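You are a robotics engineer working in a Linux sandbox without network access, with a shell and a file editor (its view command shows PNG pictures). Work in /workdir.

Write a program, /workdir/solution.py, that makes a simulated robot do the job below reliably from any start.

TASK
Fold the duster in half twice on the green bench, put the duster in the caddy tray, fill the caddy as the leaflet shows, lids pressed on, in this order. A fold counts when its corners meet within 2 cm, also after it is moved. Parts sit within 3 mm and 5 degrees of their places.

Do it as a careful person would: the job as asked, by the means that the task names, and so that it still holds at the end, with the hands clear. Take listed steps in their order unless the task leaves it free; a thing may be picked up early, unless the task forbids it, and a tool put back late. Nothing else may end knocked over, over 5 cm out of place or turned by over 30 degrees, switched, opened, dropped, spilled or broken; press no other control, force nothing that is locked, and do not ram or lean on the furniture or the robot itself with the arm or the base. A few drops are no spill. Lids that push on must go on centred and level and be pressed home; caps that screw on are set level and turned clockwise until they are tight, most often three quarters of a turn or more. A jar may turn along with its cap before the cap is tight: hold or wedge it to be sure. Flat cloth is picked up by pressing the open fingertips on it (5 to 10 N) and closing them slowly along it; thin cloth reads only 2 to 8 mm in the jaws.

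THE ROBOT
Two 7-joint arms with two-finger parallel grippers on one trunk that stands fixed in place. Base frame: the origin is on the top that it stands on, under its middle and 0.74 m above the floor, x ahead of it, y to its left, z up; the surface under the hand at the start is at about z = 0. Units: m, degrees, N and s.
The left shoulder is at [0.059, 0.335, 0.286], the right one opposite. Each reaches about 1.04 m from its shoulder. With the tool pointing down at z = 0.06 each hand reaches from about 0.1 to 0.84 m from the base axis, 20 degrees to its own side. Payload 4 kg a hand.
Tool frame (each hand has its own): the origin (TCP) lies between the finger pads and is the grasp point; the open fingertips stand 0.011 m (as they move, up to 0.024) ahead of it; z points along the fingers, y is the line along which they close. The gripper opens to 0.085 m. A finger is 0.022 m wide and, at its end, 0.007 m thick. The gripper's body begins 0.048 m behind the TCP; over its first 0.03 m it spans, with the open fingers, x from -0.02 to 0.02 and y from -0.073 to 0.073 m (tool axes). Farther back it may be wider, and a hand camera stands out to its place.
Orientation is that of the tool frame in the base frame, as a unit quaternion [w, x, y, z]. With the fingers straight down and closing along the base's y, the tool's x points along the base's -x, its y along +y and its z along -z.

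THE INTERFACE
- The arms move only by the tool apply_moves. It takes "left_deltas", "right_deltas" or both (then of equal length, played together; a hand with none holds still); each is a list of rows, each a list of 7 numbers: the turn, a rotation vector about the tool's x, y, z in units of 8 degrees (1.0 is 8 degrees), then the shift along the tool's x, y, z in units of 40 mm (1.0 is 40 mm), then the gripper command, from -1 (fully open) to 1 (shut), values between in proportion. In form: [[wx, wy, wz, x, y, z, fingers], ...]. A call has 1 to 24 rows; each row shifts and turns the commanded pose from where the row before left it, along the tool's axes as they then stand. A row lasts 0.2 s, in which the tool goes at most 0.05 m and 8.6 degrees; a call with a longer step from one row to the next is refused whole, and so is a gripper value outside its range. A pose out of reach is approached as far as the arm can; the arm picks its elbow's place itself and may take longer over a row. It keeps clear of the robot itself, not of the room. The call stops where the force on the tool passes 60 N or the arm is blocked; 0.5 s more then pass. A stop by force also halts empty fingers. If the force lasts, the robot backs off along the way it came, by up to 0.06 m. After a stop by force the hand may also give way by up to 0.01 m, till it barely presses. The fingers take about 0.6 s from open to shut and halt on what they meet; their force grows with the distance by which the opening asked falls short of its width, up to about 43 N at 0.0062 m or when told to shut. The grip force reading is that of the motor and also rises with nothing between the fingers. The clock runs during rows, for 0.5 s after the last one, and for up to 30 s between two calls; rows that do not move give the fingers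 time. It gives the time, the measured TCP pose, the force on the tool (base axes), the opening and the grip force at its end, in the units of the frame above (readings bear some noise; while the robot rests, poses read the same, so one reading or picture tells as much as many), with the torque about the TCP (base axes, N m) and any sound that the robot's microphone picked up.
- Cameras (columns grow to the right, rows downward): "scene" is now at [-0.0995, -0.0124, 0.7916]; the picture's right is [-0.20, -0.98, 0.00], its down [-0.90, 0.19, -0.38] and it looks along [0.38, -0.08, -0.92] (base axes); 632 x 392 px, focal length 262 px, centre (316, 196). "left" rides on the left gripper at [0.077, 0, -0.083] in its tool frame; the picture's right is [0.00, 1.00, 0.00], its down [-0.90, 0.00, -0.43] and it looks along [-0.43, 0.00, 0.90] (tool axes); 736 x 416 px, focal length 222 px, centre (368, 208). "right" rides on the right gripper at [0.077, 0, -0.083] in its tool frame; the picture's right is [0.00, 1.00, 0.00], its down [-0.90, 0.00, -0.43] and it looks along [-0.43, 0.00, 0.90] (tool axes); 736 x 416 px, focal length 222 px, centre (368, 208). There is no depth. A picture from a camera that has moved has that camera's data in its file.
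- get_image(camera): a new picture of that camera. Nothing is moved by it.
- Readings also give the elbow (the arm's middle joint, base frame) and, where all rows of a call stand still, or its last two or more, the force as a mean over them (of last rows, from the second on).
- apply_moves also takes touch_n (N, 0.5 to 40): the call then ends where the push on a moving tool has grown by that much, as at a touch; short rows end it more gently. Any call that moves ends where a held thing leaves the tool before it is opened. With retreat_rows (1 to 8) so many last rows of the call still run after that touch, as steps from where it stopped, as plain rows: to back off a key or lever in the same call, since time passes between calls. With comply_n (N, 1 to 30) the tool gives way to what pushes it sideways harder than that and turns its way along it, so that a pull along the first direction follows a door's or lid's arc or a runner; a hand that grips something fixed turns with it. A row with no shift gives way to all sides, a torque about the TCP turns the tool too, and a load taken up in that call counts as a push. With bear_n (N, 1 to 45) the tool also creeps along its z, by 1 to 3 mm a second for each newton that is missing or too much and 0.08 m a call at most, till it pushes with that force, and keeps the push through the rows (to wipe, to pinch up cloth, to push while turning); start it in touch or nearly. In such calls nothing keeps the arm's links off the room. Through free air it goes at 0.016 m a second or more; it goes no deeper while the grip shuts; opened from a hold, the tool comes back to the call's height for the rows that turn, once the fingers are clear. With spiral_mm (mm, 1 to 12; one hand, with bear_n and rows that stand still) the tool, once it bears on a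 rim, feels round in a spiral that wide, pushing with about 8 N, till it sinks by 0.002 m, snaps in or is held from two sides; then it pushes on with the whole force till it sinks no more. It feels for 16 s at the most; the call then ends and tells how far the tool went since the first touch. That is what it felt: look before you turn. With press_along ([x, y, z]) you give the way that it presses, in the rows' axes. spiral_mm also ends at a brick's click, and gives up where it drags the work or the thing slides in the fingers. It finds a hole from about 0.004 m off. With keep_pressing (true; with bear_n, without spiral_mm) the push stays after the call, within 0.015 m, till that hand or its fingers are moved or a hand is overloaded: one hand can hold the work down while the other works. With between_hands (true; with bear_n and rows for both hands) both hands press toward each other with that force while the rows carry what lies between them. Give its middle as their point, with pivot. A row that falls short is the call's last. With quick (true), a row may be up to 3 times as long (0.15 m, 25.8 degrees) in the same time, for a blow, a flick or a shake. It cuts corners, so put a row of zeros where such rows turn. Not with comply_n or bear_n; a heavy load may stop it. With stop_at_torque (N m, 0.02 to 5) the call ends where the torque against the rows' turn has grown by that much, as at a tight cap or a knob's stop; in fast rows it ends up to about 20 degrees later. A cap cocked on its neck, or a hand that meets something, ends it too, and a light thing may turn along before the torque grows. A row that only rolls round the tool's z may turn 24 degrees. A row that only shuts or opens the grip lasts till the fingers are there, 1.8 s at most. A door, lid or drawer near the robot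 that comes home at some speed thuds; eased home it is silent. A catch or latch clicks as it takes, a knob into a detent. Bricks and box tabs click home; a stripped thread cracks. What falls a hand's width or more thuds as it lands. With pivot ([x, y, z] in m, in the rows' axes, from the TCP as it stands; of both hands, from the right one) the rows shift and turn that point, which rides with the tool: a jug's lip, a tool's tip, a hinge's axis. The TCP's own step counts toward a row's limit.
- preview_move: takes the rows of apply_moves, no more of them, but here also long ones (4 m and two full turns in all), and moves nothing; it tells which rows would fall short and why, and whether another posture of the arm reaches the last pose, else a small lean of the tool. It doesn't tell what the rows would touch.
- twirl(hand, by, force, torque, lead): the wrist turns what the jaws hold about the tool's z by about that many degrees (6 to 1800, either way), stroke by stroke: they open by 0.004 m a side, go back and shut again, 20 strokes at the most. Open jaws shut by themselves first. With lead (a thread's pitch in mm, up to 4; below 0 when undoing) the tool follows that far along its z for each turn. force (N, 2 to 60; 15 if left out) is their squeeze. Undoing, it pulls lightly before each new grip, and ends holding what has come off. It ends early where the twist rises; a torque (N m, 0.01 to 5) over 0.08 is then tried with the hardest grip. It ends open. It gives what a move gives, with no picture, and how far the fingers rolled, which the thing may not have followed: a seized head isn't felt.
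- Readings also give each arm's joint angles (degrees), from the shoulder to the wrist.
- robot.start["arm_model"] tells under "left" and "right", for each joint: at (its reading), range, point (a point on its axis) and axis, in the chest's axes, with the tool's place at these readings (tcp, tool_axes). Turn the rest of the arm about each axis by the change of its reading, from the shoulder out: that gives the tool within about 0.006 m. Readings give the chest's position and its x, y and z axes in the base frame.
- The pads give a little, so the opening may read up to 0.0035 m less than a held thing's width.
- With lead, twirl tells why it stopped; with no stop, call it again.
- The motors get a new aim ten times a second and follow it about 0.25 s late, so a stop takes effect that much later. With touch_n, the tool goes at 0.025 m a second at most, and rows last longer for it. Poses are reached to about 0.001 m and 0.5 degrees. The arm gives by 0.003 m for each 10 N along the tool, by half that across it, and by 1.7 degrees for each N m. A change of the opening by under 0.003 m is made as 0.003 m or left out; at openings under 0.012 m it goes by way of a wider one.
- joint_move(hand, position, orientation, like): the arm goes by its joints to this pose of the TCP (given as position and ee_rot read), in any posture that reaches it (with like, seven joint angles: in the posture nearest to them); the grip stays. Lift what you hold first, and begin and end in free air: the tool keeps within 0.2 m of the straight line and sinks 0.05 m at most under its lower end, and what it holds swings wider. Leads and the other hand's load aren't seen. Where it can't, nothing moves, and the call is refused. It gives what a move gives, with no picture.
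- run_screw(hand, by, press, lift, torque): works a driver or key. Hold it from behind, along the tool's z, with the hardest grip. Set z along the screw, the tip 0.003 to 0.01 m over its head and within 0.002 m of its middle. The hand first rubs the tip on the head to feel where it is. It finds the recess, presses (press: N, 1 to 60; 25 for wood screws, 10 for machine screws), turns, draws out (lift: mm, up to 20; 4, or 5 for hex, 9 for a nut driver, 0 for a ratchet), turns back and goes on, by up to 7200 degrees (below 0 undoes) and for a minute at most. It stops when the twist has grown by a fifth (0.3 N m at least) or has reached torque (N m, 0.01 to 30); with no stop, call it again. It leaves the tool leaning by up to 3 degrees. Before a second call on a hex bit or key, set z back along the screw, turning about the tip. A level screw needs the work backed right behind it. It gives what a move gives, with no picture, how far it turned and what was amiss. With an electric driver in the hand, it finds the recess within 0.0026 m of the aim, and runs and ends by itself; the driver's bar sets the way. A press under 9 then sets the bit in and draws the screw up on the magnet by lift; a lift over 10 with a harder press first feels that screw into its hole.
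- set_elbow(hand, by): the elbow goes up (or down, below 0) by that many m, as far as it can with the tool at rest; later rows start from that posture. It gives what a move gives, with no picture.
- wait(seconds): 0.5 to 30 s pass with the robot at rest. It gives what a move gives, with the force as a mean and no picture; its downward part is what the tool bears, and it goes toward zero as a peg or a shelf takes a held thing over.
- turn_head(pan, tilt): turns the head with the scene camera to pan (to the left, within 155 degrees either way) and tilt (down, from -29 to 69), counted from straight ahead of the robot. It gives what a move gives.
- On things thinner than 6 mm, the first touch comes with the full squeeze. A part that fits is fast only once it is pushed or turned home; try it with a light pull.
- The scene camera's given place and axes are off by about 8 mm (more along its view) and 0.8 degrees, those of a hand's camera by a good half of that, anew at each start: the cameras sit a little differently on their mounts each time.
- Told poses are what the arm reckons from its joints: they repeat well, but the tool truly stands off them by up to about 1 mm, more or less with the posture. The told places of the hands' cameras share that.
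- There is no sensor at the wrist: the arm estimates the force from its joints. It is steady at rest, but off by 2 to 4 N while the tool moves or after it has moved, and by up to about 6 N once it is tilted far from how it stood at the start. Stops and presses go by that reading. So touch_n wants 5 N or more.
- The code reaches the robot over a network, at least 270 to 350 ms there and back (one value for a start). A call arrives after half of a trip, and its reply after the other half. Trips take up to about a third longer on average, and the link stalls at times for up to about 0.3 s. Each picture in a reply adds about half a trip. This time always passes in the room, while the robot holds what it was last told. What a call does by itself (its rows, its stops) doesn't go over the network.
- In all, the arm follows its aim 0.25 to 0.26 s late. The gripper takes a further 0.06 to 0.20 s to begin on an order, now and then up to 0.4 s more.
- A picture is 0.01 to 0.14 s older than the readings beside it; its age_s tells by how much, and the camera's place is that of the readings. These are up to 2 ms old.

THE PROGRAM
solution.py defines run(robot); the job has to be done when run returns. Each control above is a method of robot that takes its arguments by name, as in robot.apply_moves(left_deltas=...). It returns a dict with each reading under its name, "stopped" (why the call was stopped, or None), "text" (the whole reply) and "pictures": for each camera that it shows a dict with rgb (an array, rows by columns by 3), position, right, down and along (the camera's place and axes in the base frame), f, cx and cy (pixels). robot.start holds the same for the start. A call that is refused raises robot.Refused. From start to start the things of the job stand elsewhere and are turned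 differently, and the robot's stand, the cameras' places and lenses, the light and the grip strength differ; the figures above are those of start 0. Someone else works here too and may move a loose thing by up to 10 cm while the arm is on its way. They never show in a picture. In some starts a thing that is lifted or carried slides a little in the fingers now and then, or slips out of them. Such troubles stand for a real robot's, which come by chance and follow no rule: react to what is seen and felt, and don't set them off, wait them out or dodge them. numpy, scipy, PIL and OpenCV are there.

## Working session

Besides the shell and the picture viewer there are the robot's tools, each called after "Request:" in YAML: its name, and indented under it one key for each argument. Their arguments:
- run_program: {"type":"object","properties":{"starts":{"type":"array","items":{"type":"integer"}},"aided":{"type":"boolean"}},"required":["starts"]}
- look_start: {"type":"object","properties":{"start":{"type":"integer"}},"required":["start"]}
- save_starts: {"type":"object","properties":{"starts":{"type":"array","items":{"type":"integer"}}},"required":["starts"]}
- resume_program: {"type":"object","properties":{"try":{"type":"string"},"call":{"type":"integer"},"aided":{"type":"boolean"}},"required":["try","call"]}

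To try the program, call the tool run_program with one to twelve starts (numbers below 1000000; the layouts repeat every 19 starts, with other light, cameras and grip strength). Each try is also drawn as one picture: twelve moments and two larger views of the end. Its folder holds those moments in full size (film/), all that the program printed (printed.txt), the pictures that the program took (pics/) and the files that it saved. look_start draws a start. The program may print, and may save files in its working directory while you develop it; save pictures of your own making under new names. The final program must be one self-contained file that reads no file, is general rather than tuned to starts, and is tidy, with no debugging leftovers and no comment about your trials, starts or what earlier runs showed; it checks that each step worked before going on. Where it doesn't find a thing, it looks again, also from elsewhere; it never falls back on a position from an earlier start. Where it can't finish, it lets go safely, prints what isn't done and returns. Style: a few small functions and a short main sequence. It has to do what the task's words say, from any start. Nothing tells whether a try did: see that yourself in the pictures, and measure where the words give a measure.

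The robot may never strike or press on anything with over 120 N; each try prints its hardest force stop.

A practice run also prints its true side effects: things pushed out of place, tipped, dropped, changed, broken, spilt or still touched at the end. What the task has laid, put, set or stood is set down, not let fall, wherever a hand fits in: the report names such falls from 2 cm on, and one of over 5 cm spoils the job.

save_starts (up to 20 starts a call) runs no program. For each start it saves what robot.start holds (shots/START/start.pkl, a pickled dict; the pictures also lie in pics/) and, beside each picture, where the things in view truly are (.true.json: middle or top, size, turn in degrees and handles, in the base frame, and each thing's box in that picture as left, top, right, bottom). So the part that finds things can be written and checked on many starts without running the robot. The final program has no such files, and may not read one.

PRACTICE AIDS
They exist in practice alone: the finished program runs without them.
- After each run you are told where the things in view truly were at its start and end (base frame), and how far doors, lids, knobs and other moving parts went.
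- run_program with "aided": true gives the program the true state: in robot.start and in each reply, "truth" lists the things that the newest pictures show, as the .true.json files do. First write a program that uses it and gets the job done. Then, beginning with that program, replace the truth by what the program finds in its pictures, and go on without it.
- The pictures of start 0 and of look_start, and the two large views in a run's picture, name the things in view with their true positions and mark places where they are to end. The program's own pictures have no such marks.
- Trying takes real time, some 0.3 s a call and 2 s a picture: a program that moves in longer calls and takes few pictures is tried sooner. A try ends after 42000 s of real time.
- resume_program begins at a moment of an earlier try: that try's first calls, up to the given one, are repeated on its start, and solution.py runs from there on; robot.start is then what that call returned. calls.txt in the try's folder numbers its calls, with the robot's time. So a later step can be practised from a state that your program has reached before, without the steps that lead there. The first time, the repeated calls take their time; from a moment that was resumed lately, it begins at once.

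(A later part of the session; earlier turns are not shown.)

Request:
resume_program:
  try: "063_start183"
  call: 154
  aided: true

```text
start 183: the program ran to its end; ended at 402 s after 47 calls; force stops 0; side effects: none; picture: runs/065_start183/film.png
truly, at the start (base frame, m): duster middle [0.398, 0.289, 0.018], its own corners [[0.33, 0.22, 0.01], [0.308, 0.315, 0.005], [0.453, 0.268, 0.025], [0.455, 0.212, 0.001]], 21% lying open; green bench top [0.375, -0.185, 0.0], turned 90.0 degrees; caddy tray top [0.415, -0.128, 0.018], turned 90.0 degrees; small oil bottle middle [0.221, -0.546, 0.015], turned 180.0 degrees; small cleaner bottle middle [0.499, -0.549, 0.015], turned -180.0 degrees; small cream bottle middle [0.346, -0.538, 0.015], turned 178.0 degrees; polish tin middle [0.25, -0.06, 0.026], turned -90.0 degrees; polish tin middle [0.25, -0.145, 0.026], turned -90.0 degrees; shine brush middle [0.237, -0.427, 0.028], turned -90.0 degrees; polish knob middle [0.409, -0.53, 0.014], turned 6.0 degrees; polish lid middle [0.218, -0.314, 0.017], turned 170.0 degrees; polish lid middle [0.219, -0.219, 0.017], turned 100.0 degrees; caddy board middle [0.365, -0.255, 0.006], turned -90.0 degrees; care caddy middle [0.415, -0.207, 0.026], turned -90.0 degrees; caddy leaflet middle [0.649, -0.196, 0.133], turned -88.0 degrees
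truly, at the end (base frame, m): duster middle [0.349, 0.121, 0.007], its own corners [[0.332, 0.201, 0.001], [0.277, 0.186, 0.001], [0.275, 0.194, 0.002], [0.292, 0.193, 0.01]], 27% lying open; green bench top [0.375, -0.185, 0.0], turned 90.0 degrees; caddy tray top [0.415, -0.128, 0.018], turned 90.0 degrees; small oil bottle middle [0.221, -0.546, 0.015], turned 180.0 degrees; small cleaner bottle middle [0.499, -0.549, 0.015], turned -180.0 degrees; small cream bottle middle [0.346, -0.538, 0.015], turned 178.0 degrees; polish tin middle [0.25, -0.06, 0.026], turned -90.0 degrees; polish tin middle [0.25, -0.145, 0.026], turned -90.0 degrees; shine brush middle [0.237, -0.427, 0.028], turned -90.0 degrees; polish knob middle [0.409, -0.53, 0.014], turned 6.0 degrees; polish lid middle [0.218, -0.314, 0.017], turned 170.0 degrees; polish lid middle [0.219, -0.219, 0.017], turned 100.0 degrees; care caddy middle [0.415, -0.207, 0.026], turned -90.0 degrees; caddy board middle [0.365, -0.255, 0.006], turned -90.0 degrees; caddy leaflet middle [0.649, -0.196, 0.133], turned -88.0 degrees
truly, parts that move: brown mailer right inner wall turns from 90 (shut) to 0 (open) degrees: 0 at the start, 0 to 0 on the way, 0 at the end; brown mailer right wall top turns from 90 (shut) to 0 (open) degrees: 0 at the start, 0 to 0 on the way, 0 at the end; brown mailer right outer wall turns from 90 (shut) to 0 (open) degrees: -0 at the start, -0 to -0 on the way, -0 at the end
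```

Request:
resume_program:
  try: "063_start183"
  call: 154
  aided: true

```text
start 183: the program ran to its end; ended at 403 s after 47 calls; force stops 0; side effects: none; picture: runs/066_start183/film.png
truly, at the start (base frame, m): duster middle [0.398, 0.289, 0.018], its own corners [[0.33, 0.22, 0.01], [0.308, 0.315, 0.005], [0.453, 0.268, 0.025], [0.455, 0.212, 0.001]], 21% lying open; green bench top [0.375, -0.185, 0.0], turned 90.0 degrees; caddy tray top [0.415, -0.128, 0.018], turned 90.0 degrees; small oil bottle middle [0.221, -0.546, 0.015], turned 180.0 degrees; small cleaner bottle middle [0.499, -0.549, 0.015], turned -180.0 degrees; small cream bottle middle [0.346, -0.538, 0.015], turned 178.0 degrees; polish tin middle [0.25, -0.06, 0.026], turned -90.0 degrees; polish tin middle [0.25, -0.145, 0.026], turned -90.0 degrees; shine brush middle [0.237, -0.427, 0.028], turned -90.0 degrees; polish knob middle [0.409, -0.53, 0.014], turned 6.0 degrees; polish lid middle [0.218, -0.314, 0.017], turned 170.0 degrees; polish lid middle [0.219, -0.219, 0.017], turned 100.0 degrees; caddy board middle [0.365, -0.255, 0.006], turned -90.0 degrees; care caddy middle [0.415, -0.207, 0.026], turned -90.0 degrees; caddy leaflet middle [0.649, -0.196, 0.133], turned -88.0 degrees
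truly, at the end (base frame, m): duster middle [0.345, 0.12, 0.006], its own corners [[0.284, 0.193, 0.001], [0.273, 0.181, 0.002], [0.271, 0.197, 0.001], [0.291, 0.196, 0.007]], 26% lying open; green bench top [0.375, -0.185, 0.0], turned 90.0 degrees; caddy tray top [0.415, -0.128, 0.018], turned 90.0 degrees; small oil bottle middle [0.221, -0.546, 0.015], turned 180.0 degrees; small cleaner bottle middle [0.499, -0.549, 0.015], turned -180.0 degrees; small cream bottle middle [0.346, -0.538, 0.015], turned 178.0 degrees; polish tin middle [0.25, -0.06, 0.026], turned -90.0 degrees; polish tin middle [0.25, -0.145, 0.026], turned -90.0 degrees; shine brush middle [0.237, -0.427, 0.028], turned -90.0 degrees; polish knob middle [0.409, -0.53, 0.014], turned 6.0 degrees; polish lid middle [0.218, -0.314, 0.017], turned 170.0 degrees; polish lid middle [0.219, -0.219, 0.017], turned 100.0 degrees; care caddy middle [0.415, -0.207, 0.026], turned -90.0 degrees; caddy board middle [0.365, -0.255, 0.006], turned -90.0 degrees; caddy leaflet middle [0.649, -0.196, 0.133], turned -88.0 degrees
truly, parts that move: brown mailer right inner wall turns from 90 (shut) to 0 (open) degrees: 0 at the start, 0 to 0 on the way, 0 at the end; brown mailer right wall top turns from 90 (shut) to 0 (open) degrees: 0 at the start, 0 to 0 on the way, 0 at the end; brown mailer right outer wall turns from 90 (shut) to 0 (open) degrees: -0 at the start, -0 to -0 on the way, -0 at the end
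```

```bash
cd /workdir && python3 dev/t_steps.py 064 065 066
```

```text
064 ACT up=30,back=3
# start 20 [0.0455,0.0447] u [150,145,-152,-147] v [27,21,19,21] z [2,1,1,3]
# right 24 [0.0455,0.0035] u [150,145,-151,-146] v [18,15,11,12] z [2,1,1,3]
# up 27 [0.0409,0.0035] u [148,143,-151,-145] v [14,12,10,12] z [3,1,1,3]
# back 29 [0.0409,0.0035] u [148,143,-151,-145] v [15,12,10,12] z [2,1,1,3]
# left 33 [0.0035,0.0035] u [133,133,-128,-109] v [29,23,28,32] z [3,1,1,4]
# lifted 35 [0.0035,0.0035] u [133,132,-128,-110] v [29,23,28,32] z [3,1,1,4]
hung 38 [0.0035,0.0035] [[14,33,35],[10,20,30],[-10,28,30],[-20,29,51]]
laid 40 [0.0035,0.0035] [[-119,36,1],[-133,24,1],[-133,34,2],[-108,39,7]]
VIEW 49 t 403 L None [345,325] [151,159,145,152] bl [9,7,4,3] w 1 hem 19 open 0.27 GAP 28 [[14,3,1],[1,-9,1],[0,0,2],[24,6,7]]
065 ACT up=30,back=30
# start 20 [0.0455,0.0447] u [151,146,-151,-146] v [27,20,19,21] z [2,1,1,3]
# right 24 [0.0455,0.0035] u [151,145,-150,-146] v [18,15,11,13] z [2,1,1,3]
# up 27 [0.0409,0.0035] u [147,143,-150,-145] v [15,12,10,11] z [3,1,1,3]
# left 31 [0.0043,0.0035] u [124,132,-129,-116] v [28,18,21,23] z [2,1,1,4]
# lifted 33 [0.0043,0.0035] u [123,132,-129,-115] v [30,19,21,23] z [2,1,1,5]
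hung 36 [0.0041,0.0032] [[19,52,60],[22,21,30],[0,27,28],[-8,23,44]]
laid 38 [0.0041,0.0032] [[-74,43,1],[-129,28,1],[-131,36,2],[-114,35,12]]
VIEW 47 t 401 L None [347,326] [155,156,151,152] bl [5,11,11,4] w 9 hem 17 open 0.27 GAP 57 [[57,7,1],[2,-8,1],[0,0,2],[17,-1,10]]
066 ACT up=18,back=18
# start 20 [0.0455,0.0447] u [150,146,-151,-146] v [27,20,19,21] z [2,1,1,3]
# right 24 [0.0455,0.0032] u [151,146,-150,-144] v [16,13,9,10] z [2,1,1,4]
# up 27 [0.0409,0.0032] u [151,146,-151,-145] v [15,13,11,12] z [3,1,1,3]
# left 31 [0.0035,0.0032] u [133,130,-132,-109] v [28,25,23,28] z [3,1,1,3]
# lifted 33 [0.0035,0.0032] u [133,130,-132,-110] v [28,25,22,28] z [3,1,1,4]
hung 36 [0.0032,0.0032] [[14,33,34],[11,22,32],[-7,39,35],[-26,29,50]]
laid 38 [0.0035,0.0032] [[-119,37,1],[-130,25,2],[-133,40,1],[-111,39,7]]
VIEW 47 t 403 L None [343,326] [154,157,140,153] bl [11,3,4,3] w 2 hem 19 open 0.26 GAP 24 [[13,-4,1],[2,-16,2],[0,0,1],[20,-1,7]]
```

View /workdir/v/a.png

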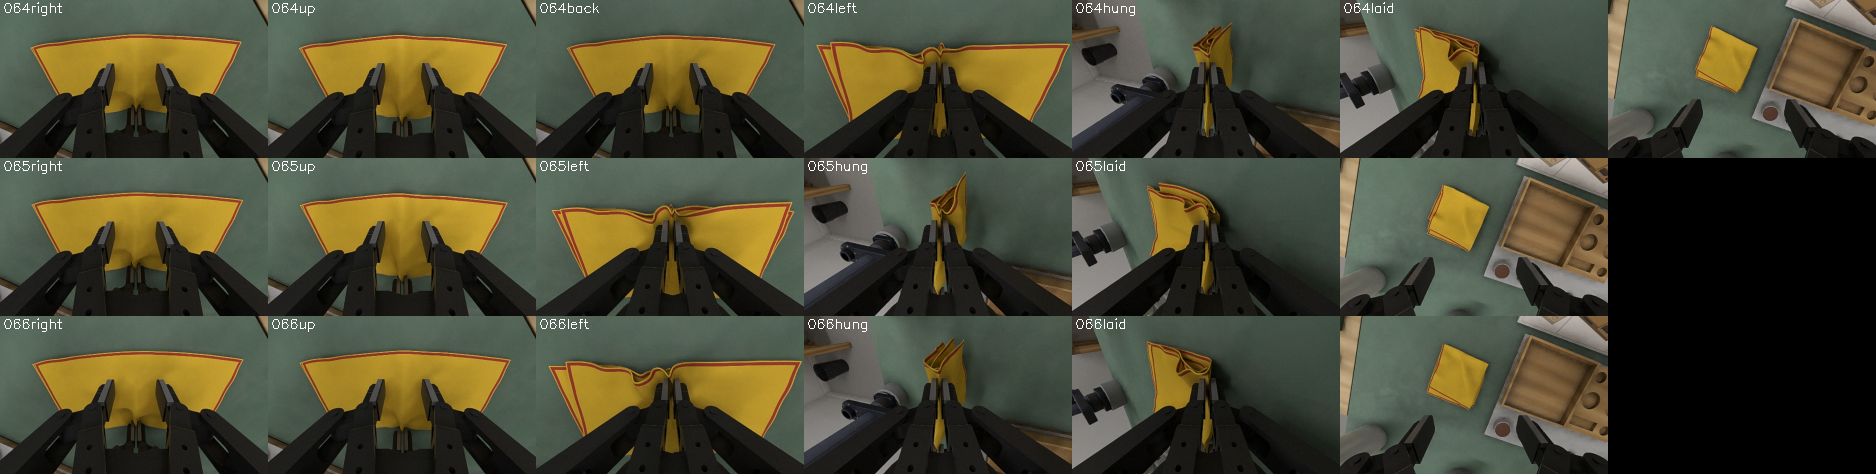

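```bash
cd /workdir && python3 - <<'E'
s=open('dev/exp25.py').read()
s=s.replace("""    move('left',5); shut_on(""","""    move('left',5)
    if EX.get('steps'):
        f=on_top(rig,['left'],EX['lf']); rig.play({'left':[[0]*6+[rig.command('left')]]*4},bear_n=f); pins(rig,'left',grips)
        for o in (.031,.022,.013): rub(rig,['left'],o,f); pins(rig,'left',grips)
    shut_on(""")
s=s.replace("    move('left',15); pins(rig,'lifted',grips)\n","    move('left',15); pins(rig,'lifted',grips)\n    if EX['stop']: raise SystemExit\n")
open('dev/exp25.py','w').write(s)
s=open('dev/exp_res.py').read().replace("        except Exception:","        except SystemExit: pass\n        except Exception:"); open('dev/exp_res.py','w').write(s)
E
bash dev/build.sh dev/notes.py dev/exp_res.py dev/exp25.py; printf '063_start183 up=18 back=18 steps=1 stop=1\n' > dev/queue.txt
```

```text
DUPLICATES ['take_both_layers', 'run']
```

Request:
resume_program:
  try: "063_start183"
  call: 154
  aided: true

```text
start 183: the program ran to its end; ended at 377 s after 41 calls; force stops 0; side effects: duster is still touched; picture: runs/067_start183/film.png
truly, at the start (base frame, m): duster middle [0.398, 0.289, 0.018], its own corners [[0.33, 0.22, 0.01], [0.308, 0.315, 0.005], [0.453, 0.268, 0.025], [0.455, 0.212, 0.001]], 21% lying open; green bench top [0.375, -0.185, 0.0], turned 90.0 degrees; caddy tray top [0.415, -0.128, 0.018], turned 90.0 degrees; small oil bottle middle [0.221, -0.546, 0.015], turned 180.0 degrees; small cleaner bottle middle [0.499, -0.549, 0.015], turned -180.0 degrees; small cream bottle middle [0.346, -0.538, 0.015], turned 178.0 degrees; polish tin middle [0.25, -0.06, 0.026], turned -90.0 degrees; polish tin middle [0.25, -0.145, 0.026],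 turned -90.0 degrees; shine brush middle [0.237, -0.427, 0.028], turned -90.0 degrees; polish knob middle [0.409, -0.53, 0.014], turned 6.0 degrees; polish lid middle [0.218, -0.314, 0.017], turned 170.0 degrees; polish lid middle [0.219, -0.219, 0.017], turned 100.0 degrees; caddy board middle [0.365, -0.255, 0.006], turned -90.0 degrees; care caddy middle [0.415, -0.207, 0.026], turned -90.0 degrees; caddy leaflet middle [0.649, -0.196, 0.133], turned -88.0 degrees
truly, at the end (base frame, m): duster middle [0.38, 0.241, 0.005], its own corners [[0.428, 0.381, 0.002], [0.437, 0.376, 0.001], [0.237, 0.206, 0.001], [0.243, 0.213, 0.004]], 45% lying open; green bench top [0.375, -0.185, 0.0], turned 90.0 degrees; caddy tray top [0.415, -0.128, 0.018], turned 90.0 degrees; small cleaner bottle middle [0.499, -0.549, 0.015], turned -180.0 degrees; small cream bottle middle [0.346, -0.538, 0.015], turned 178.0 degrees; polish tin middle [0.25, -0.06, 0.026], turned -90.0 degrees; polish tin middle [0.25, -0.145, 0.026], turned -90.0 degrees; shine brush middle [0.237, -0.427, 0.028], turned -90.0 degrees; polish knob middle [0.409, -0.53, 0.014], turned 6.0 degrees; polish lid middle [0.218, -0.314, 0.017], turned 170.0 degrees; polish lid middle [0.219, -0.219, 0.017], turned 100.0 degrees; leather coin purse middle [0.405, 0.496, 0.008], turned -4.0 degrees; balm tin middle [0.275, 0.496, 0.008], turned -85.0 degrees; brown mailer right outer wall middle [0.277, 0.671, 0.002], turned to -0.0 degrees (shut 90.0, open 0.0); care caddy middle [0.415, -0.207, 0.026], turned -90.0 degrees; brown mailer right lid wing middle [0.461, 0.692, 0.002], turned to 0.0 degrees (shut 90.0, open 0.0)
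truly, parts that move: brown mailer right inner wall turns from 90 (shut) to 0 (open) degrees: 0 at the start, 0 to 0 on the way, 0 at the end; brown mailer right wall top turns from 90 (shut) to 0 (open) degrees: 0 at the start, 0 to 0 on the way, 0 at the end; brown mailer right outer wall turns from 90 (shut) to 0 (open) degrees: -0 at the start, -0 to -0 on the way, -0 at the end; brown mailer right lid wing turns from 90 (shut) to 0 (open) degrees: 0 at the start, 0 to 0 on the way, 0 at the end
```

```bash
cd /workdir && python3 dev/t_steps.py 067; cat > dev/t_zoom.py <<'E'
import sys,re; sys.path.insert(0,'/workdir/dev')
from t_top import *
out=[]
for x in sys.argv[1:]:
    run=glob.glob(f'runs/{x}_start*')[0]; L=open(run+'/log.txt').read(); r=Rec(ns,run); I=[j for j,s in enumerate(r.shots) if s['cam']=='left']
    for tag,n in re.findall(r'# (left|lifted) (\d+)',L):
        j=[j for j in I if r.shots[j]['call']<=int(n)][-1]; im=cv2.resize(bgr(r.pic(j))[160:290,208:528],None,fx=1.6,fy=1.6); cv2.putText(im,x+tag+n,(3,12),0,.45,(255,255,255),1); out.append(im)
cv2.imwrite('v/a.png',grid(out,3))
E
python3 dev/t_zoom.py 067
```

```text
067 ACT up=18,back=18,steps=1,stop=1
# start 20 [0.0455,0.0447] u [151,146,-151,-146] v [27,20,19,21] z [2,1,1,3]
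# right 24 [0.0455,0.0035] u [151,146,-150,-145] v [17,15,11,12] z [2,1,1,3]
# up 27 [0.0403,0.0035] u [149,144,-151,-146] v [13,11,14,15] z [3,1,1,3]
# left 30 [0.0409,0.0035] u [149,144,-152,-146] v [13,11,13,15] z [3,1,1,3]
# left 32 [0.0313,0.0035] u [144,140,-149,-142] v [17,13,16,18] z [3,1,1,3]
# left 34 [0.0212,0.0035] u [137,139,-143,-136] v [22,14,19,20] z [2,1,1,3]
# left 36 [0.0116,0.0035] u [134,139,-135,-128] v [25,14,24,25] z [2,1,1,3]
# left 39 [0.0043,0.0035] u [130,134,-130,-123] v [26,15,28,28] z [2,1,1,3]
# lifted 41 [0.0032,0.0035] u [133,136,-126,-117] v [24,14,30,31] z [2,1,1,4]
```

View /workdir/v/a.png

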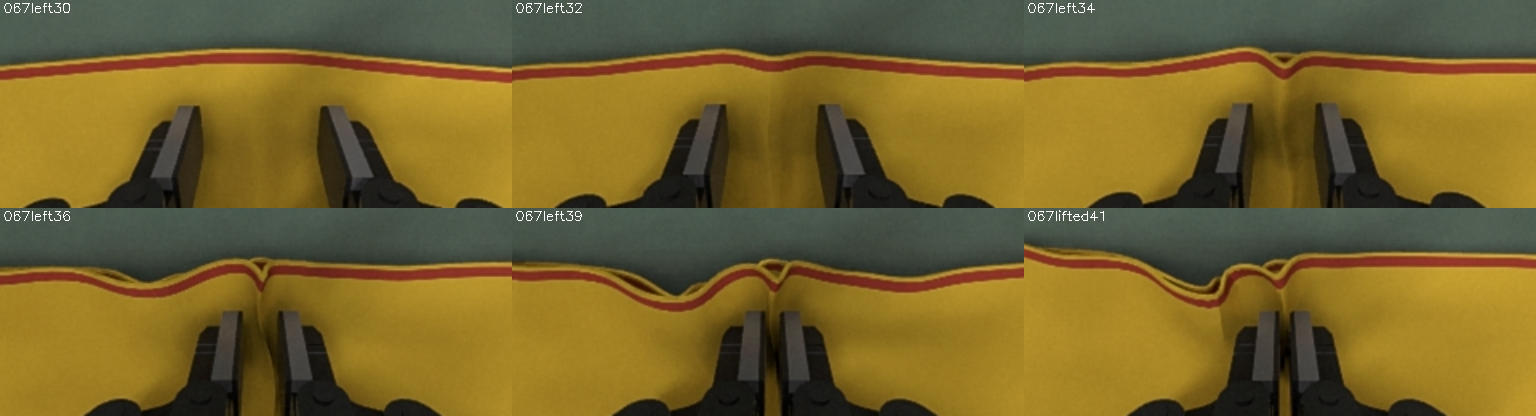

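```bash
cd /workdir && python3 - <<'E'
s=open('dev/exp25.py').read()
s=s.replace("""    pins(rig,'start',grips)
""","""    pins(rig,'start',grips)
    if EX.get('both'):
        rig.jaws(dict.fromkeys(HANDS,EX['lo']/1000)); move('left',5); shut_on(rig,list(HANDS),EX['lf']); pins(rig,'left',grips); return
""").replace("; pins(rig,'right',grips)","").replace("; pins(rig,'up',grips)","").replace("; pins(rig,'back',grips)","")
s+='''
def fold_again(rig, view):
    ends = (view.quad + np.roll(view.quad, -1, axis=0))[np.argsort(view.size)[2:]] / 2
    ends, end = ends[np.argsort(ends @ view.folds().sum(axis=0))], beside(rig, (rig.room.board[0, 3] + 0.39) / 2, 0.31)
    grips, up, down, off = halving(rig, ends + np.outer([-EX['inl']/1000, EX['inr']/1000], unit(ends[0] - ends[1])), end, 88)
    come_down(rig, view, grips, up + down + off, 0.045)
    if not EX.get('both'): rig.glide({"left": [shifted(rig.tool("left"), 0.04 * Z)]}, 0.08)
    take_both_layers(rig, grips)
    carry(rig, up); cnote(rig, 'hung', HANDS)
    carry(rig, down, 0.08); cnote(rig, 'laid', HANDS)
    raise SystemExit
'''
open('dev/exp25.py','w').write(s)
E
bash dev/build.sh dev/notes.py dev/exp_res.py dev/exp25.py; printf '063_start183 inl=13\n063_start183 both=1 inl=15 lf=7\n063_start183 inl=18 lo=30 ro=36\n' > dev/queue.txt
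```

```text
DUPLICATES ['take_both_layers', 'fold_again', 'run']
```

Request:
resume_program:
  try: "063_start183"
  call: 154
  aided: true

```text
start 183: the program ran to its end; ended at 378 s after 37 calls; force stops 0; side effects: duster is still touched; picture: runs/068_start183/film.png
truly, at the start (base frame, m): duster middle [0.398, 0.289, 0.018], its own corners [[0.33, 0.22, 0.01], [0.308, 0.315, 0.005], [0.453, 0.268, 0.025], [0.455, 0.212, 0.001]], 21% lying open; green bench top [0.375, -0.185, 0.0], turned 90.0 degrees; caddy tray top [0.415, -0.128, 0.018], turned 90.0 degrees; small oil bottle middle [0.221, -0.546, 0.015], turned 180.0 degrees; small cleaner bottle middle [0.499, -0.549, 0.015], turned -180.0 degrees; small cream bottle middle [0.346, -0.538, 0.015], turned 178.0 degrees; polish tin middle [0.25, -0.06, 0.026], turned -90.0 degrees; polish tin middle [0.25, -0.145, 0.026], turned -90.0 degrees; shine brush middle [0.237, -0.427, 0.028], turned -90.0 degrees; polish knob middle [0.409, -0.53, 0.014], turned 6.0 degrees; polish lid middle [0.218, -0.314, 0.017], turned 170.0 degrees; polish lid middle [0.219, -0.219, 0.017], turned 100.0 degrees; caddy board middle [0.365, -0.255, 0.006], turned -90.0 degrees; care caddy middle [0.415, -0.207, 0.026], turned -90.0 degrees; caddy leaflet middle [0.649, -0.196, 0.133], turned -88.0 degrees
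truly, at the end (base frame, m): duster middle [0.347, 0.119, 0.007], its own corners [[0.292, 0.198, 0.001], [0.283, 0.19, 0.002], [0.28, 0.196, 0.003], [0.299, 0.193, 0.008]], 25% lying open; green bench top [0.375, -0.185, 0.0], turned 90.0 degrees; caddy tray top [0.415, -0.128, 0.018], turned 90.0 degrees; small cleaner bottle middle [0.499, -0.549, 0.015], turned -180.0 degrees; small cream bottle middle [0.346, -0.538, 0.015], turned 178.0 degrees; polish tin middle [0.25, -0.06, 0.026], turned -90.0 degrees; polish tin middle [0.25, -0.145, 0.026], turned -90.0 degrees; shine brush middle [0.237, -0.427, 0.028], turned -90.0 degrees; polish knob middle [0.409, -0.53, 0.014], turned 6.0 degrees; polish lid middle [0.218, -0.314, 0.017], turned 170.0 degrees; polish lid middle [0.219, -0.219, 0.017], turned 100.0 degrees; care caddy middle [0.415, -0.207, 0.026], turned -90.0 degrees; caddy board middle [0.365, -0.255, 0.006], turned -90.0 degrees; caddy leaflet middle [0.649, -0.196, 0.133], turned -88.0 degrees; balm tin middle [0.275, 0.496, 0.008], turned -85.0 degrees
truly, parts that move: brown mailer right inner wall turns from 90 (shut) to 0 (open) degrees: 0 at the start, 0 to 0 on the way, 0 at the end; brown mailer right wall top turns from 90 (shut) to 0 (open) degrees: 0 at the start, 0 to 0 on the way, 0 at the end; brown mailer right outer wall turns from 90 (shut) to 0 (open) degrees: -0 at the start, -0 to -0 on the way, -0 at the end; brown mailer right back ear turns from 90 (shut) to 0 (open) degrees: 0 at the start, 0 to 0 on the way, 0 at the end
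```

Request:
resume_program:
  try: "063_start183"
  call: 154
  aided: true

```text
start 183: the program ran to its end; ended at 370 s after 29 calls; force stops 0; side effects: duster is still touched; picture: runs/069_start183/film.png
truly, at the start (base frame, m): duster middle [0.398, 0.289, 0.018], its own corners [[0.33, 0.22, 0.01], [0.308, 0.315, 0.005], [0.453, 0.268, 0.025], [0.455, 0.212, 0.001]], 21% lying open; green bench top [0.375, -0.185, 0.0], turned 90.0 degrees; caddy tray top [0.415, -0.128, 0.018], turned 90.0 degrees; small oil bottle middle [0.221, -0.546, 0.015], turned 180.0 degrees; small cleaner bottle middle [0.499, -0.549, 0.015], turned -180.0 degrees; small cream bottle middle [0.346, -0.538, 0.015], turned 178.0 degrees; polish tin middle [0.25, -0.06, 0.026], turned -90.0 degrees; polish tin middle [0.25, -0.145, 0.026], turned -90.0 degrees; shine brush middle [0.237, -0.427, 0.028], turned -90.0 degrees; polish knob middle [0.409, -0.53, 0.014], turned 6.0 degrees; polish lid middle [0.218, -0.314, 0.017], turned 170.0 degrees; polish lid middle [0.219, -0.219, 0.017], turned 100.0 degrees; caddy board middle [0.365, -0.255, 0.006], turned -90.0 degrees; care caddy middle [0.415, -0.207, 0.026], turned -90.0 degrees; caddy leaflet middle [0.649, -0.196, 0.133], turned -88.0 degrees
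truly, at the end (base frame, m): duster middle [0.343, 0.113, 0.006], its own corners [[0.292, 0.194, 0.001], [0.276, 0.181, 0.001], [0.27, 0.185, 0.002], [0.277, 0.186, 0.006]], 26% lying open; green bench top [0.375, -0.185, 0.0], turned 90.0 degrees; caddy tray top [0.415, -0.128, 0.018], turned 90.0 degrees; small cleaner bottle middle [0.499, -0.549, 0.015], turned -180.0 degrees; small cream bottle middle [0.346, -0.538, 0.015], turned 178.0 degrees; polish tin middle [0.25, -0.06, 0.026], turned -90.0 degrees; polish tin middle [0.25, -0.145, 0.026], turned -90.0 degrees; shine brush middle [0.237, -0.427, 0.028], turned -90.0 degrees; polish knob middle [0.409, -0.53, 0.014], turned 6.0 degrees; polish lid middle [0.218, -0.314, 0.017], turned 170.0 degrees; polish lid middle [0.219, -0.219, 0.017], turned 100.0 degrees; care caddy middle [0.415, -0.207, 0.026], turned -90.0 degrees; caddy board middle [0.365, -0.255, 0.006], turned -90.0 degrees; caddy leaflet middle [0.649, -0.196, 0.133], turned -88.0 degrees; balm tin middle [0.275, 0.496, 0.008], turned -85.0 degrees
truly, parts that move: brown mailer right inner wall turns from 90 (shut) to 0 (open) degrees: 0 at the start, 0 to 0 on the way, 0 at the end; brown mailer right wall top turns from 90 (shut) to 0 (open) degrees: 0 at the start, 0 to 0 on the way, 0 at the end; brown mailer right outer wall turns from 90 (shut) to 0 (open) degrees: -0 at the start, -0 to -0 on the way, -0 at the end; brown mailer right back ear turns from 90 (shut) to 0 (open) degrees: 0 at the start, 0 to 0 on the way, 0 at the end
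```

Request:
resume_program:
  try: "063_start183"
  call: 154
  aided: true

```text
start 183: the program ran to its end; ended at 384 s after 37 calls; force stops 0; side effects: duster is still touched; picture: runs/070_start183/film.png
truly, at the start (base frame, m): duster middle [0.398, 0.289, 0.018], its own corners [[0.33, 0.22, 0.01], [0.308, 0.315, 0.005], [0.453, 0.268, 0.025], [0.455, 0.212, 0.001]], 21% lying open; green bench top [0.375, -0.185, 0.0], turned 90.0 degrees; caddy tray top [0.415, -0.128, 0.018], turned 90.0 degrees; small oil bottle middle [0.221, -0.546, 0.015], turned 180.0 degrees; small cleaner bottle middle [0.499, -0.549, 0.015], turned -180.0 degrees; small cream bottle middle [0.346, -0.538, 0.015], turned 178.0 degrees; polish tin middle [0.25, -0.06, 0.026], turned -90.0 degrees; polish tin middle [0.25, -0.145, 0.026], turned -90.0 degrees; shine brush middle [0.237, -0.427, 0.028], turned -90.0 degrees; polish knob middle [0.409, -0.53, 0.014], turned 6.0 degrees; polish lid middle [0.218, -0.314, 0.017], turned 170.0 degrees; polish lid middle [0.219, -0.219, 0.017], turned 100.0 degrees; caddy board middle [0.365, -0.255, 0.006], turned -90.0 degrees; care caddy middle [0.415, -0.207, 0.026], turned -90.0 degrees; caddy leaflet middle [0.649, -0.196, 0.133], turned -88.0 degrees
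truly, at the end (base frame, m): duster middle [0.326, 0.091, 0.009], its own corners [[0.277, 0.188, 0.001], [0.284, 0.035, 0.001], [0.219, 0.116, 0.001], [0.277, 0.183, 0.003]], 33% lying open; green bench top [0.375, -0.185, 0.0], turned 90.0 degrees; caddy tray top [0.415, -0.128, 0.018], turned 90.0 degrees; small cleaner bottle middle [0.499, -0.549, 0.015], turned -180.0 degrees; small cream bottle middle [0.346, -0.538, 0.015], turned 178.0 degrees; polish tin middle [0.25, -0.06, 0.026], turned -90.0 degrees; polish tin middle [0.25, -0.145, 0.026], turned -90.0 degrees; shine brush middle [0.237, -0.427, 0.028], turned -90.0 degrees; polish knob middle [0.409, -0.53, 0.014], turned 6.0 degrees; polish lid middle [0.218, -0.314, 0.017], turned 170.0 degrees; polish lid middle [0.219, -0.219, 0.017], turned 100.0 degrees; care caddy middle [0.415, -0.207, 0.026], turned -90.0 degrees; caddy board middle [0.365, -0.255, 0.006], turned -90.0 degrees; caddy leaflet middle [0.649, -0.196, 0.133], turned -88.0 degrees; balm tin middle [0.275, 0.496, 0.008], turned -85.0 degrees
truly, parts that move: brown mailer right inner wall turns from 90 (shut) to 0 (open) degrees: 0 at the start, 0 to 0 on the way, 0 at the end; brown mailer right wall top turns from 90 (shut) to 0 (open) degrees: 0 at the start, 0 to 0 on the way, 0 at the end; brown mailer right outer wall turns from 90 (shut) to 0 (open) degrees: -0 at the start, -0 to -0 on the way, -0 at the end; brown mailer right back ear turns from 90 (shut) to 0 (open) degrees: 0 at the start, 0 to 0 on the way, 0 at the end
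```

```bash
cd /workdir && python3 dev/t_steps.py 068 069 070;  python3 dev/t_zoom.py 068 069 070
```

```text
068 ACT inl=13
# start 20 [0.0455,0.0447] u [151,146,-151,-146] v [15,8,7,9] z [2,1,1,3]
# left 30 [0.0032,0.0035] u [132,133,-119,-109] v [18,12,21,22] z [2,1,1,4]
# lifted 32 [0.0029,0.0035] u [132,133,-119,-108] v [20,13,21,22] z [3,1,1,4]
hung 35 [0.0029,0.0035] [[24,23,36],[15,19,36],[-5,16,32],[-12,7,48]]
laid 37 [0.0029,0.0035] [[-113,35,1],[-122,27,2],[-125,33,3],[-106,30,8]]
069 ACT both=1,inl=15,lf=7
# start 19 [0.0455,0.0447] u [151,146,-151,-146] v [17,10,9,11] z [2,1,1,3]
# left 24 [0.0041,0.0041] u [132,130,-134,-129] v [23,17,13,15] z [3,1,1,3]
hung 27 [0.0035,0.0041] [[19,23,35],[11,12,29],[4,15,27],[-24,22,41]]
laid 29 [0.0035,0.0041] [[-113,33,1],[-129,20,1],[-135,24,2],[-129,25,6]]
070 ACT inl=18,lo=30,ro=36
# start 20 [0.0455,0.0447] u [151,146,-151,-146] v [20,13,12,14] z [2,1,1,3]
# left 30 [0.0023,0.0029] u [136,139,-144,-132] v [18,8,11,15] z [2,1,1,4]
# lifted 32 [0.0023,0.0029] u [133,139,-144,-132] v [20,8,11,15] z [2,1,1,5]
hung 35 [0.0023,0.0029] [[12,21,30],[35,-130,1],[-20,-36,1],[-21,16,38]]
laid 37 [0.0023,0.0029] [[-129,27,1],[-122,-126,1],[-187,-45,1],[-129,22,3]]
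```

View /workdir/v/a.png

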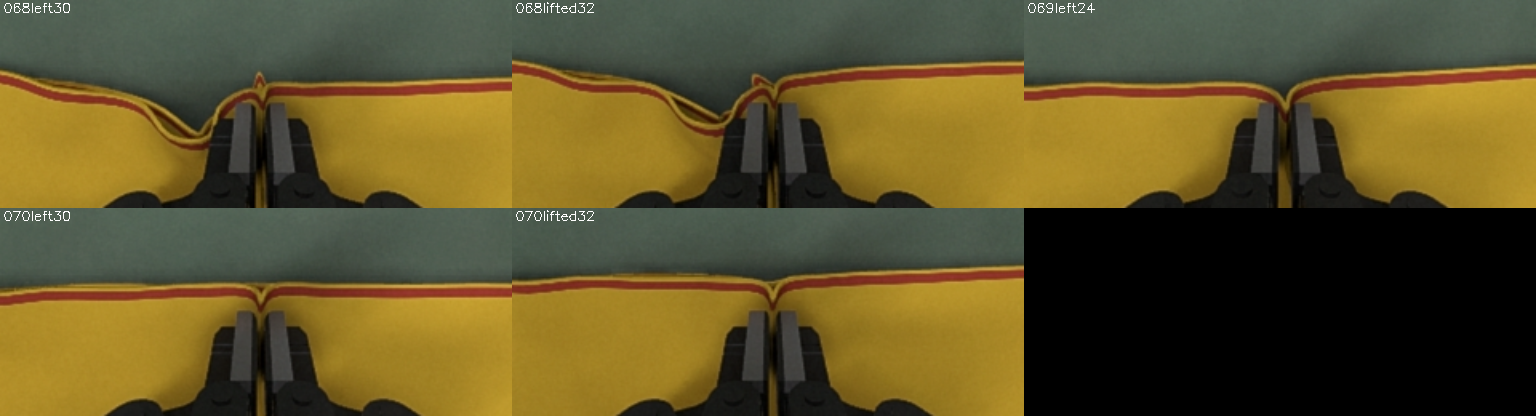

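```bash
cd /workdir && cp src/85_cloth.py dev/old_85_v12.py && cat dev/ed.py && cat > dev/exp26.py <<'E'
import fcntl
def pop():
    with open('/workdir/dev/queue.txt','r+') as f:
        fcntl.flock(f,fcntl.LOCK_EX); L=f.read().splitlines(); f.seek(0); f.truncate(); f.write('\n'.join(L[1:])+'\n')
    return L[0].split()
EX.update(lead=3,inl=17,lf=7,bias=2)
_take=take_both_layers
def take_both_layers(rig,grips):
    lead=int(EX['lead']); start=rig.command('left'); rig.opening.update(dict.fromkeys(HANDS,0)); ramp=np.linspace(start,1,10)
    rows={h:np.c_[np.zeros((14+lead,6)),np.pad(ramp,pad,'edge')] for h,pad in (('left',(3+lead,1)),('right',(3,1+lead)))}
    with suppress(Slipped): rig.play(rows,bear_n=EX['lf'])
    rig.play(dict.fromkeys(HANDS, [[0] * 6 + [1]])); w=[rig.width(h) for h in HANDS]
    cnote(rig,'pinched',HANDS)
    rig.glide({h:[shifted(grips[h],.015*Z)] for h in HANDS},.05); log('ACT W'+mm(np.r_[w,[rig.width(h) for h in HANDS]]*10))
    if rig.width('left')<.0029 or rig.width('right')<.0022:
        log('ACT redo'); rig.glide({h:[shifted(grips[h],.003*Z)] for h in HANDS},.05); rub(rig,HANDS,.045,7)
        rig.glide({h:[shifted(grips[h],z*Z)] for h,z in zip(HANDS,(.04,.006))},.05); _take(rig,grips)
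_halving=halving
def halving(rig,tips,end,angle): return _halving(rig,tips+EX['bias']/1000*heading(bearing(tips[0]-tips[1])+90),end,angle)
def fold_again(rig, view):
    ends = (view.quad + np.roll(view.quad, -1, axis=0))[np.argsort(view.size)[2:]] / 2
    ends, end = ends[np.argsort(ends @ view.folds().sum(axis=0))], beside(rig, (rig.room.board[0, 3] + 0.39) / 2, 0.31)
    grips, up, down, off = halving(rig, ends + np.outer([-EX['inl']/1000, .012], unit(ends[0] - ends[1])), end, 88)
    come_down(rig, view, grips, up + down + off, 0.045)
    take_both_layers(rig, grips)
    lay(rig, up, down, off)
    EX['n']=max(EX['n'],18)
    return end + 0.06 * heading(170)
_run2=run
def run(robot):
    args=pop(); log('ACT',','.join(args)); EX.update({a.split('=')[0]:float(a.split('=')[1]) for a in args}); EX['n']=8
    _run2(robot)
E
bash dev/build.sh dev/notes.py dev/exp16.py dev/exp26.py; for i in 1 2 3 4; do printf 'lead=0\nlead=2\nlead=4\n'; done > dev/queue.txt
```

```text
def sub(p,*pairs):
    p=p if '/' in p else [f for f in __import__('glob').glob('/workdir/src/*.py') if p in f][0]
    s=open(p).read()
    for a,b in zip(pairs[::2],pairs[1::2]):
        assert s.count(a)==1,(p,a,s.count(a)); s=s.replace(a,b)
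    open(p,'w').write(s)
def swap(p,**new):
    import re
    p=[f for f in __import__('glob').glob('/workdir/src/*.py') if p in f][0]; s=open(p).read()
    for name,text in new.items():
        m=re.search(r'^def '+name+r'\(.*?(?=^def |^class |^# ---|^@|\Z)',s,re.S|re.M); s=s[:m.start()]+(text.strip('\n')+'\n\n\n' if text else '')+s[m.end():]
    open(p,'w').write(s.rstrip('\n')+'\n')
DUPLICATES ['overview', 'halving', 'take_both_layers', 'fold_again', 'fill_caddy', 'run']
```

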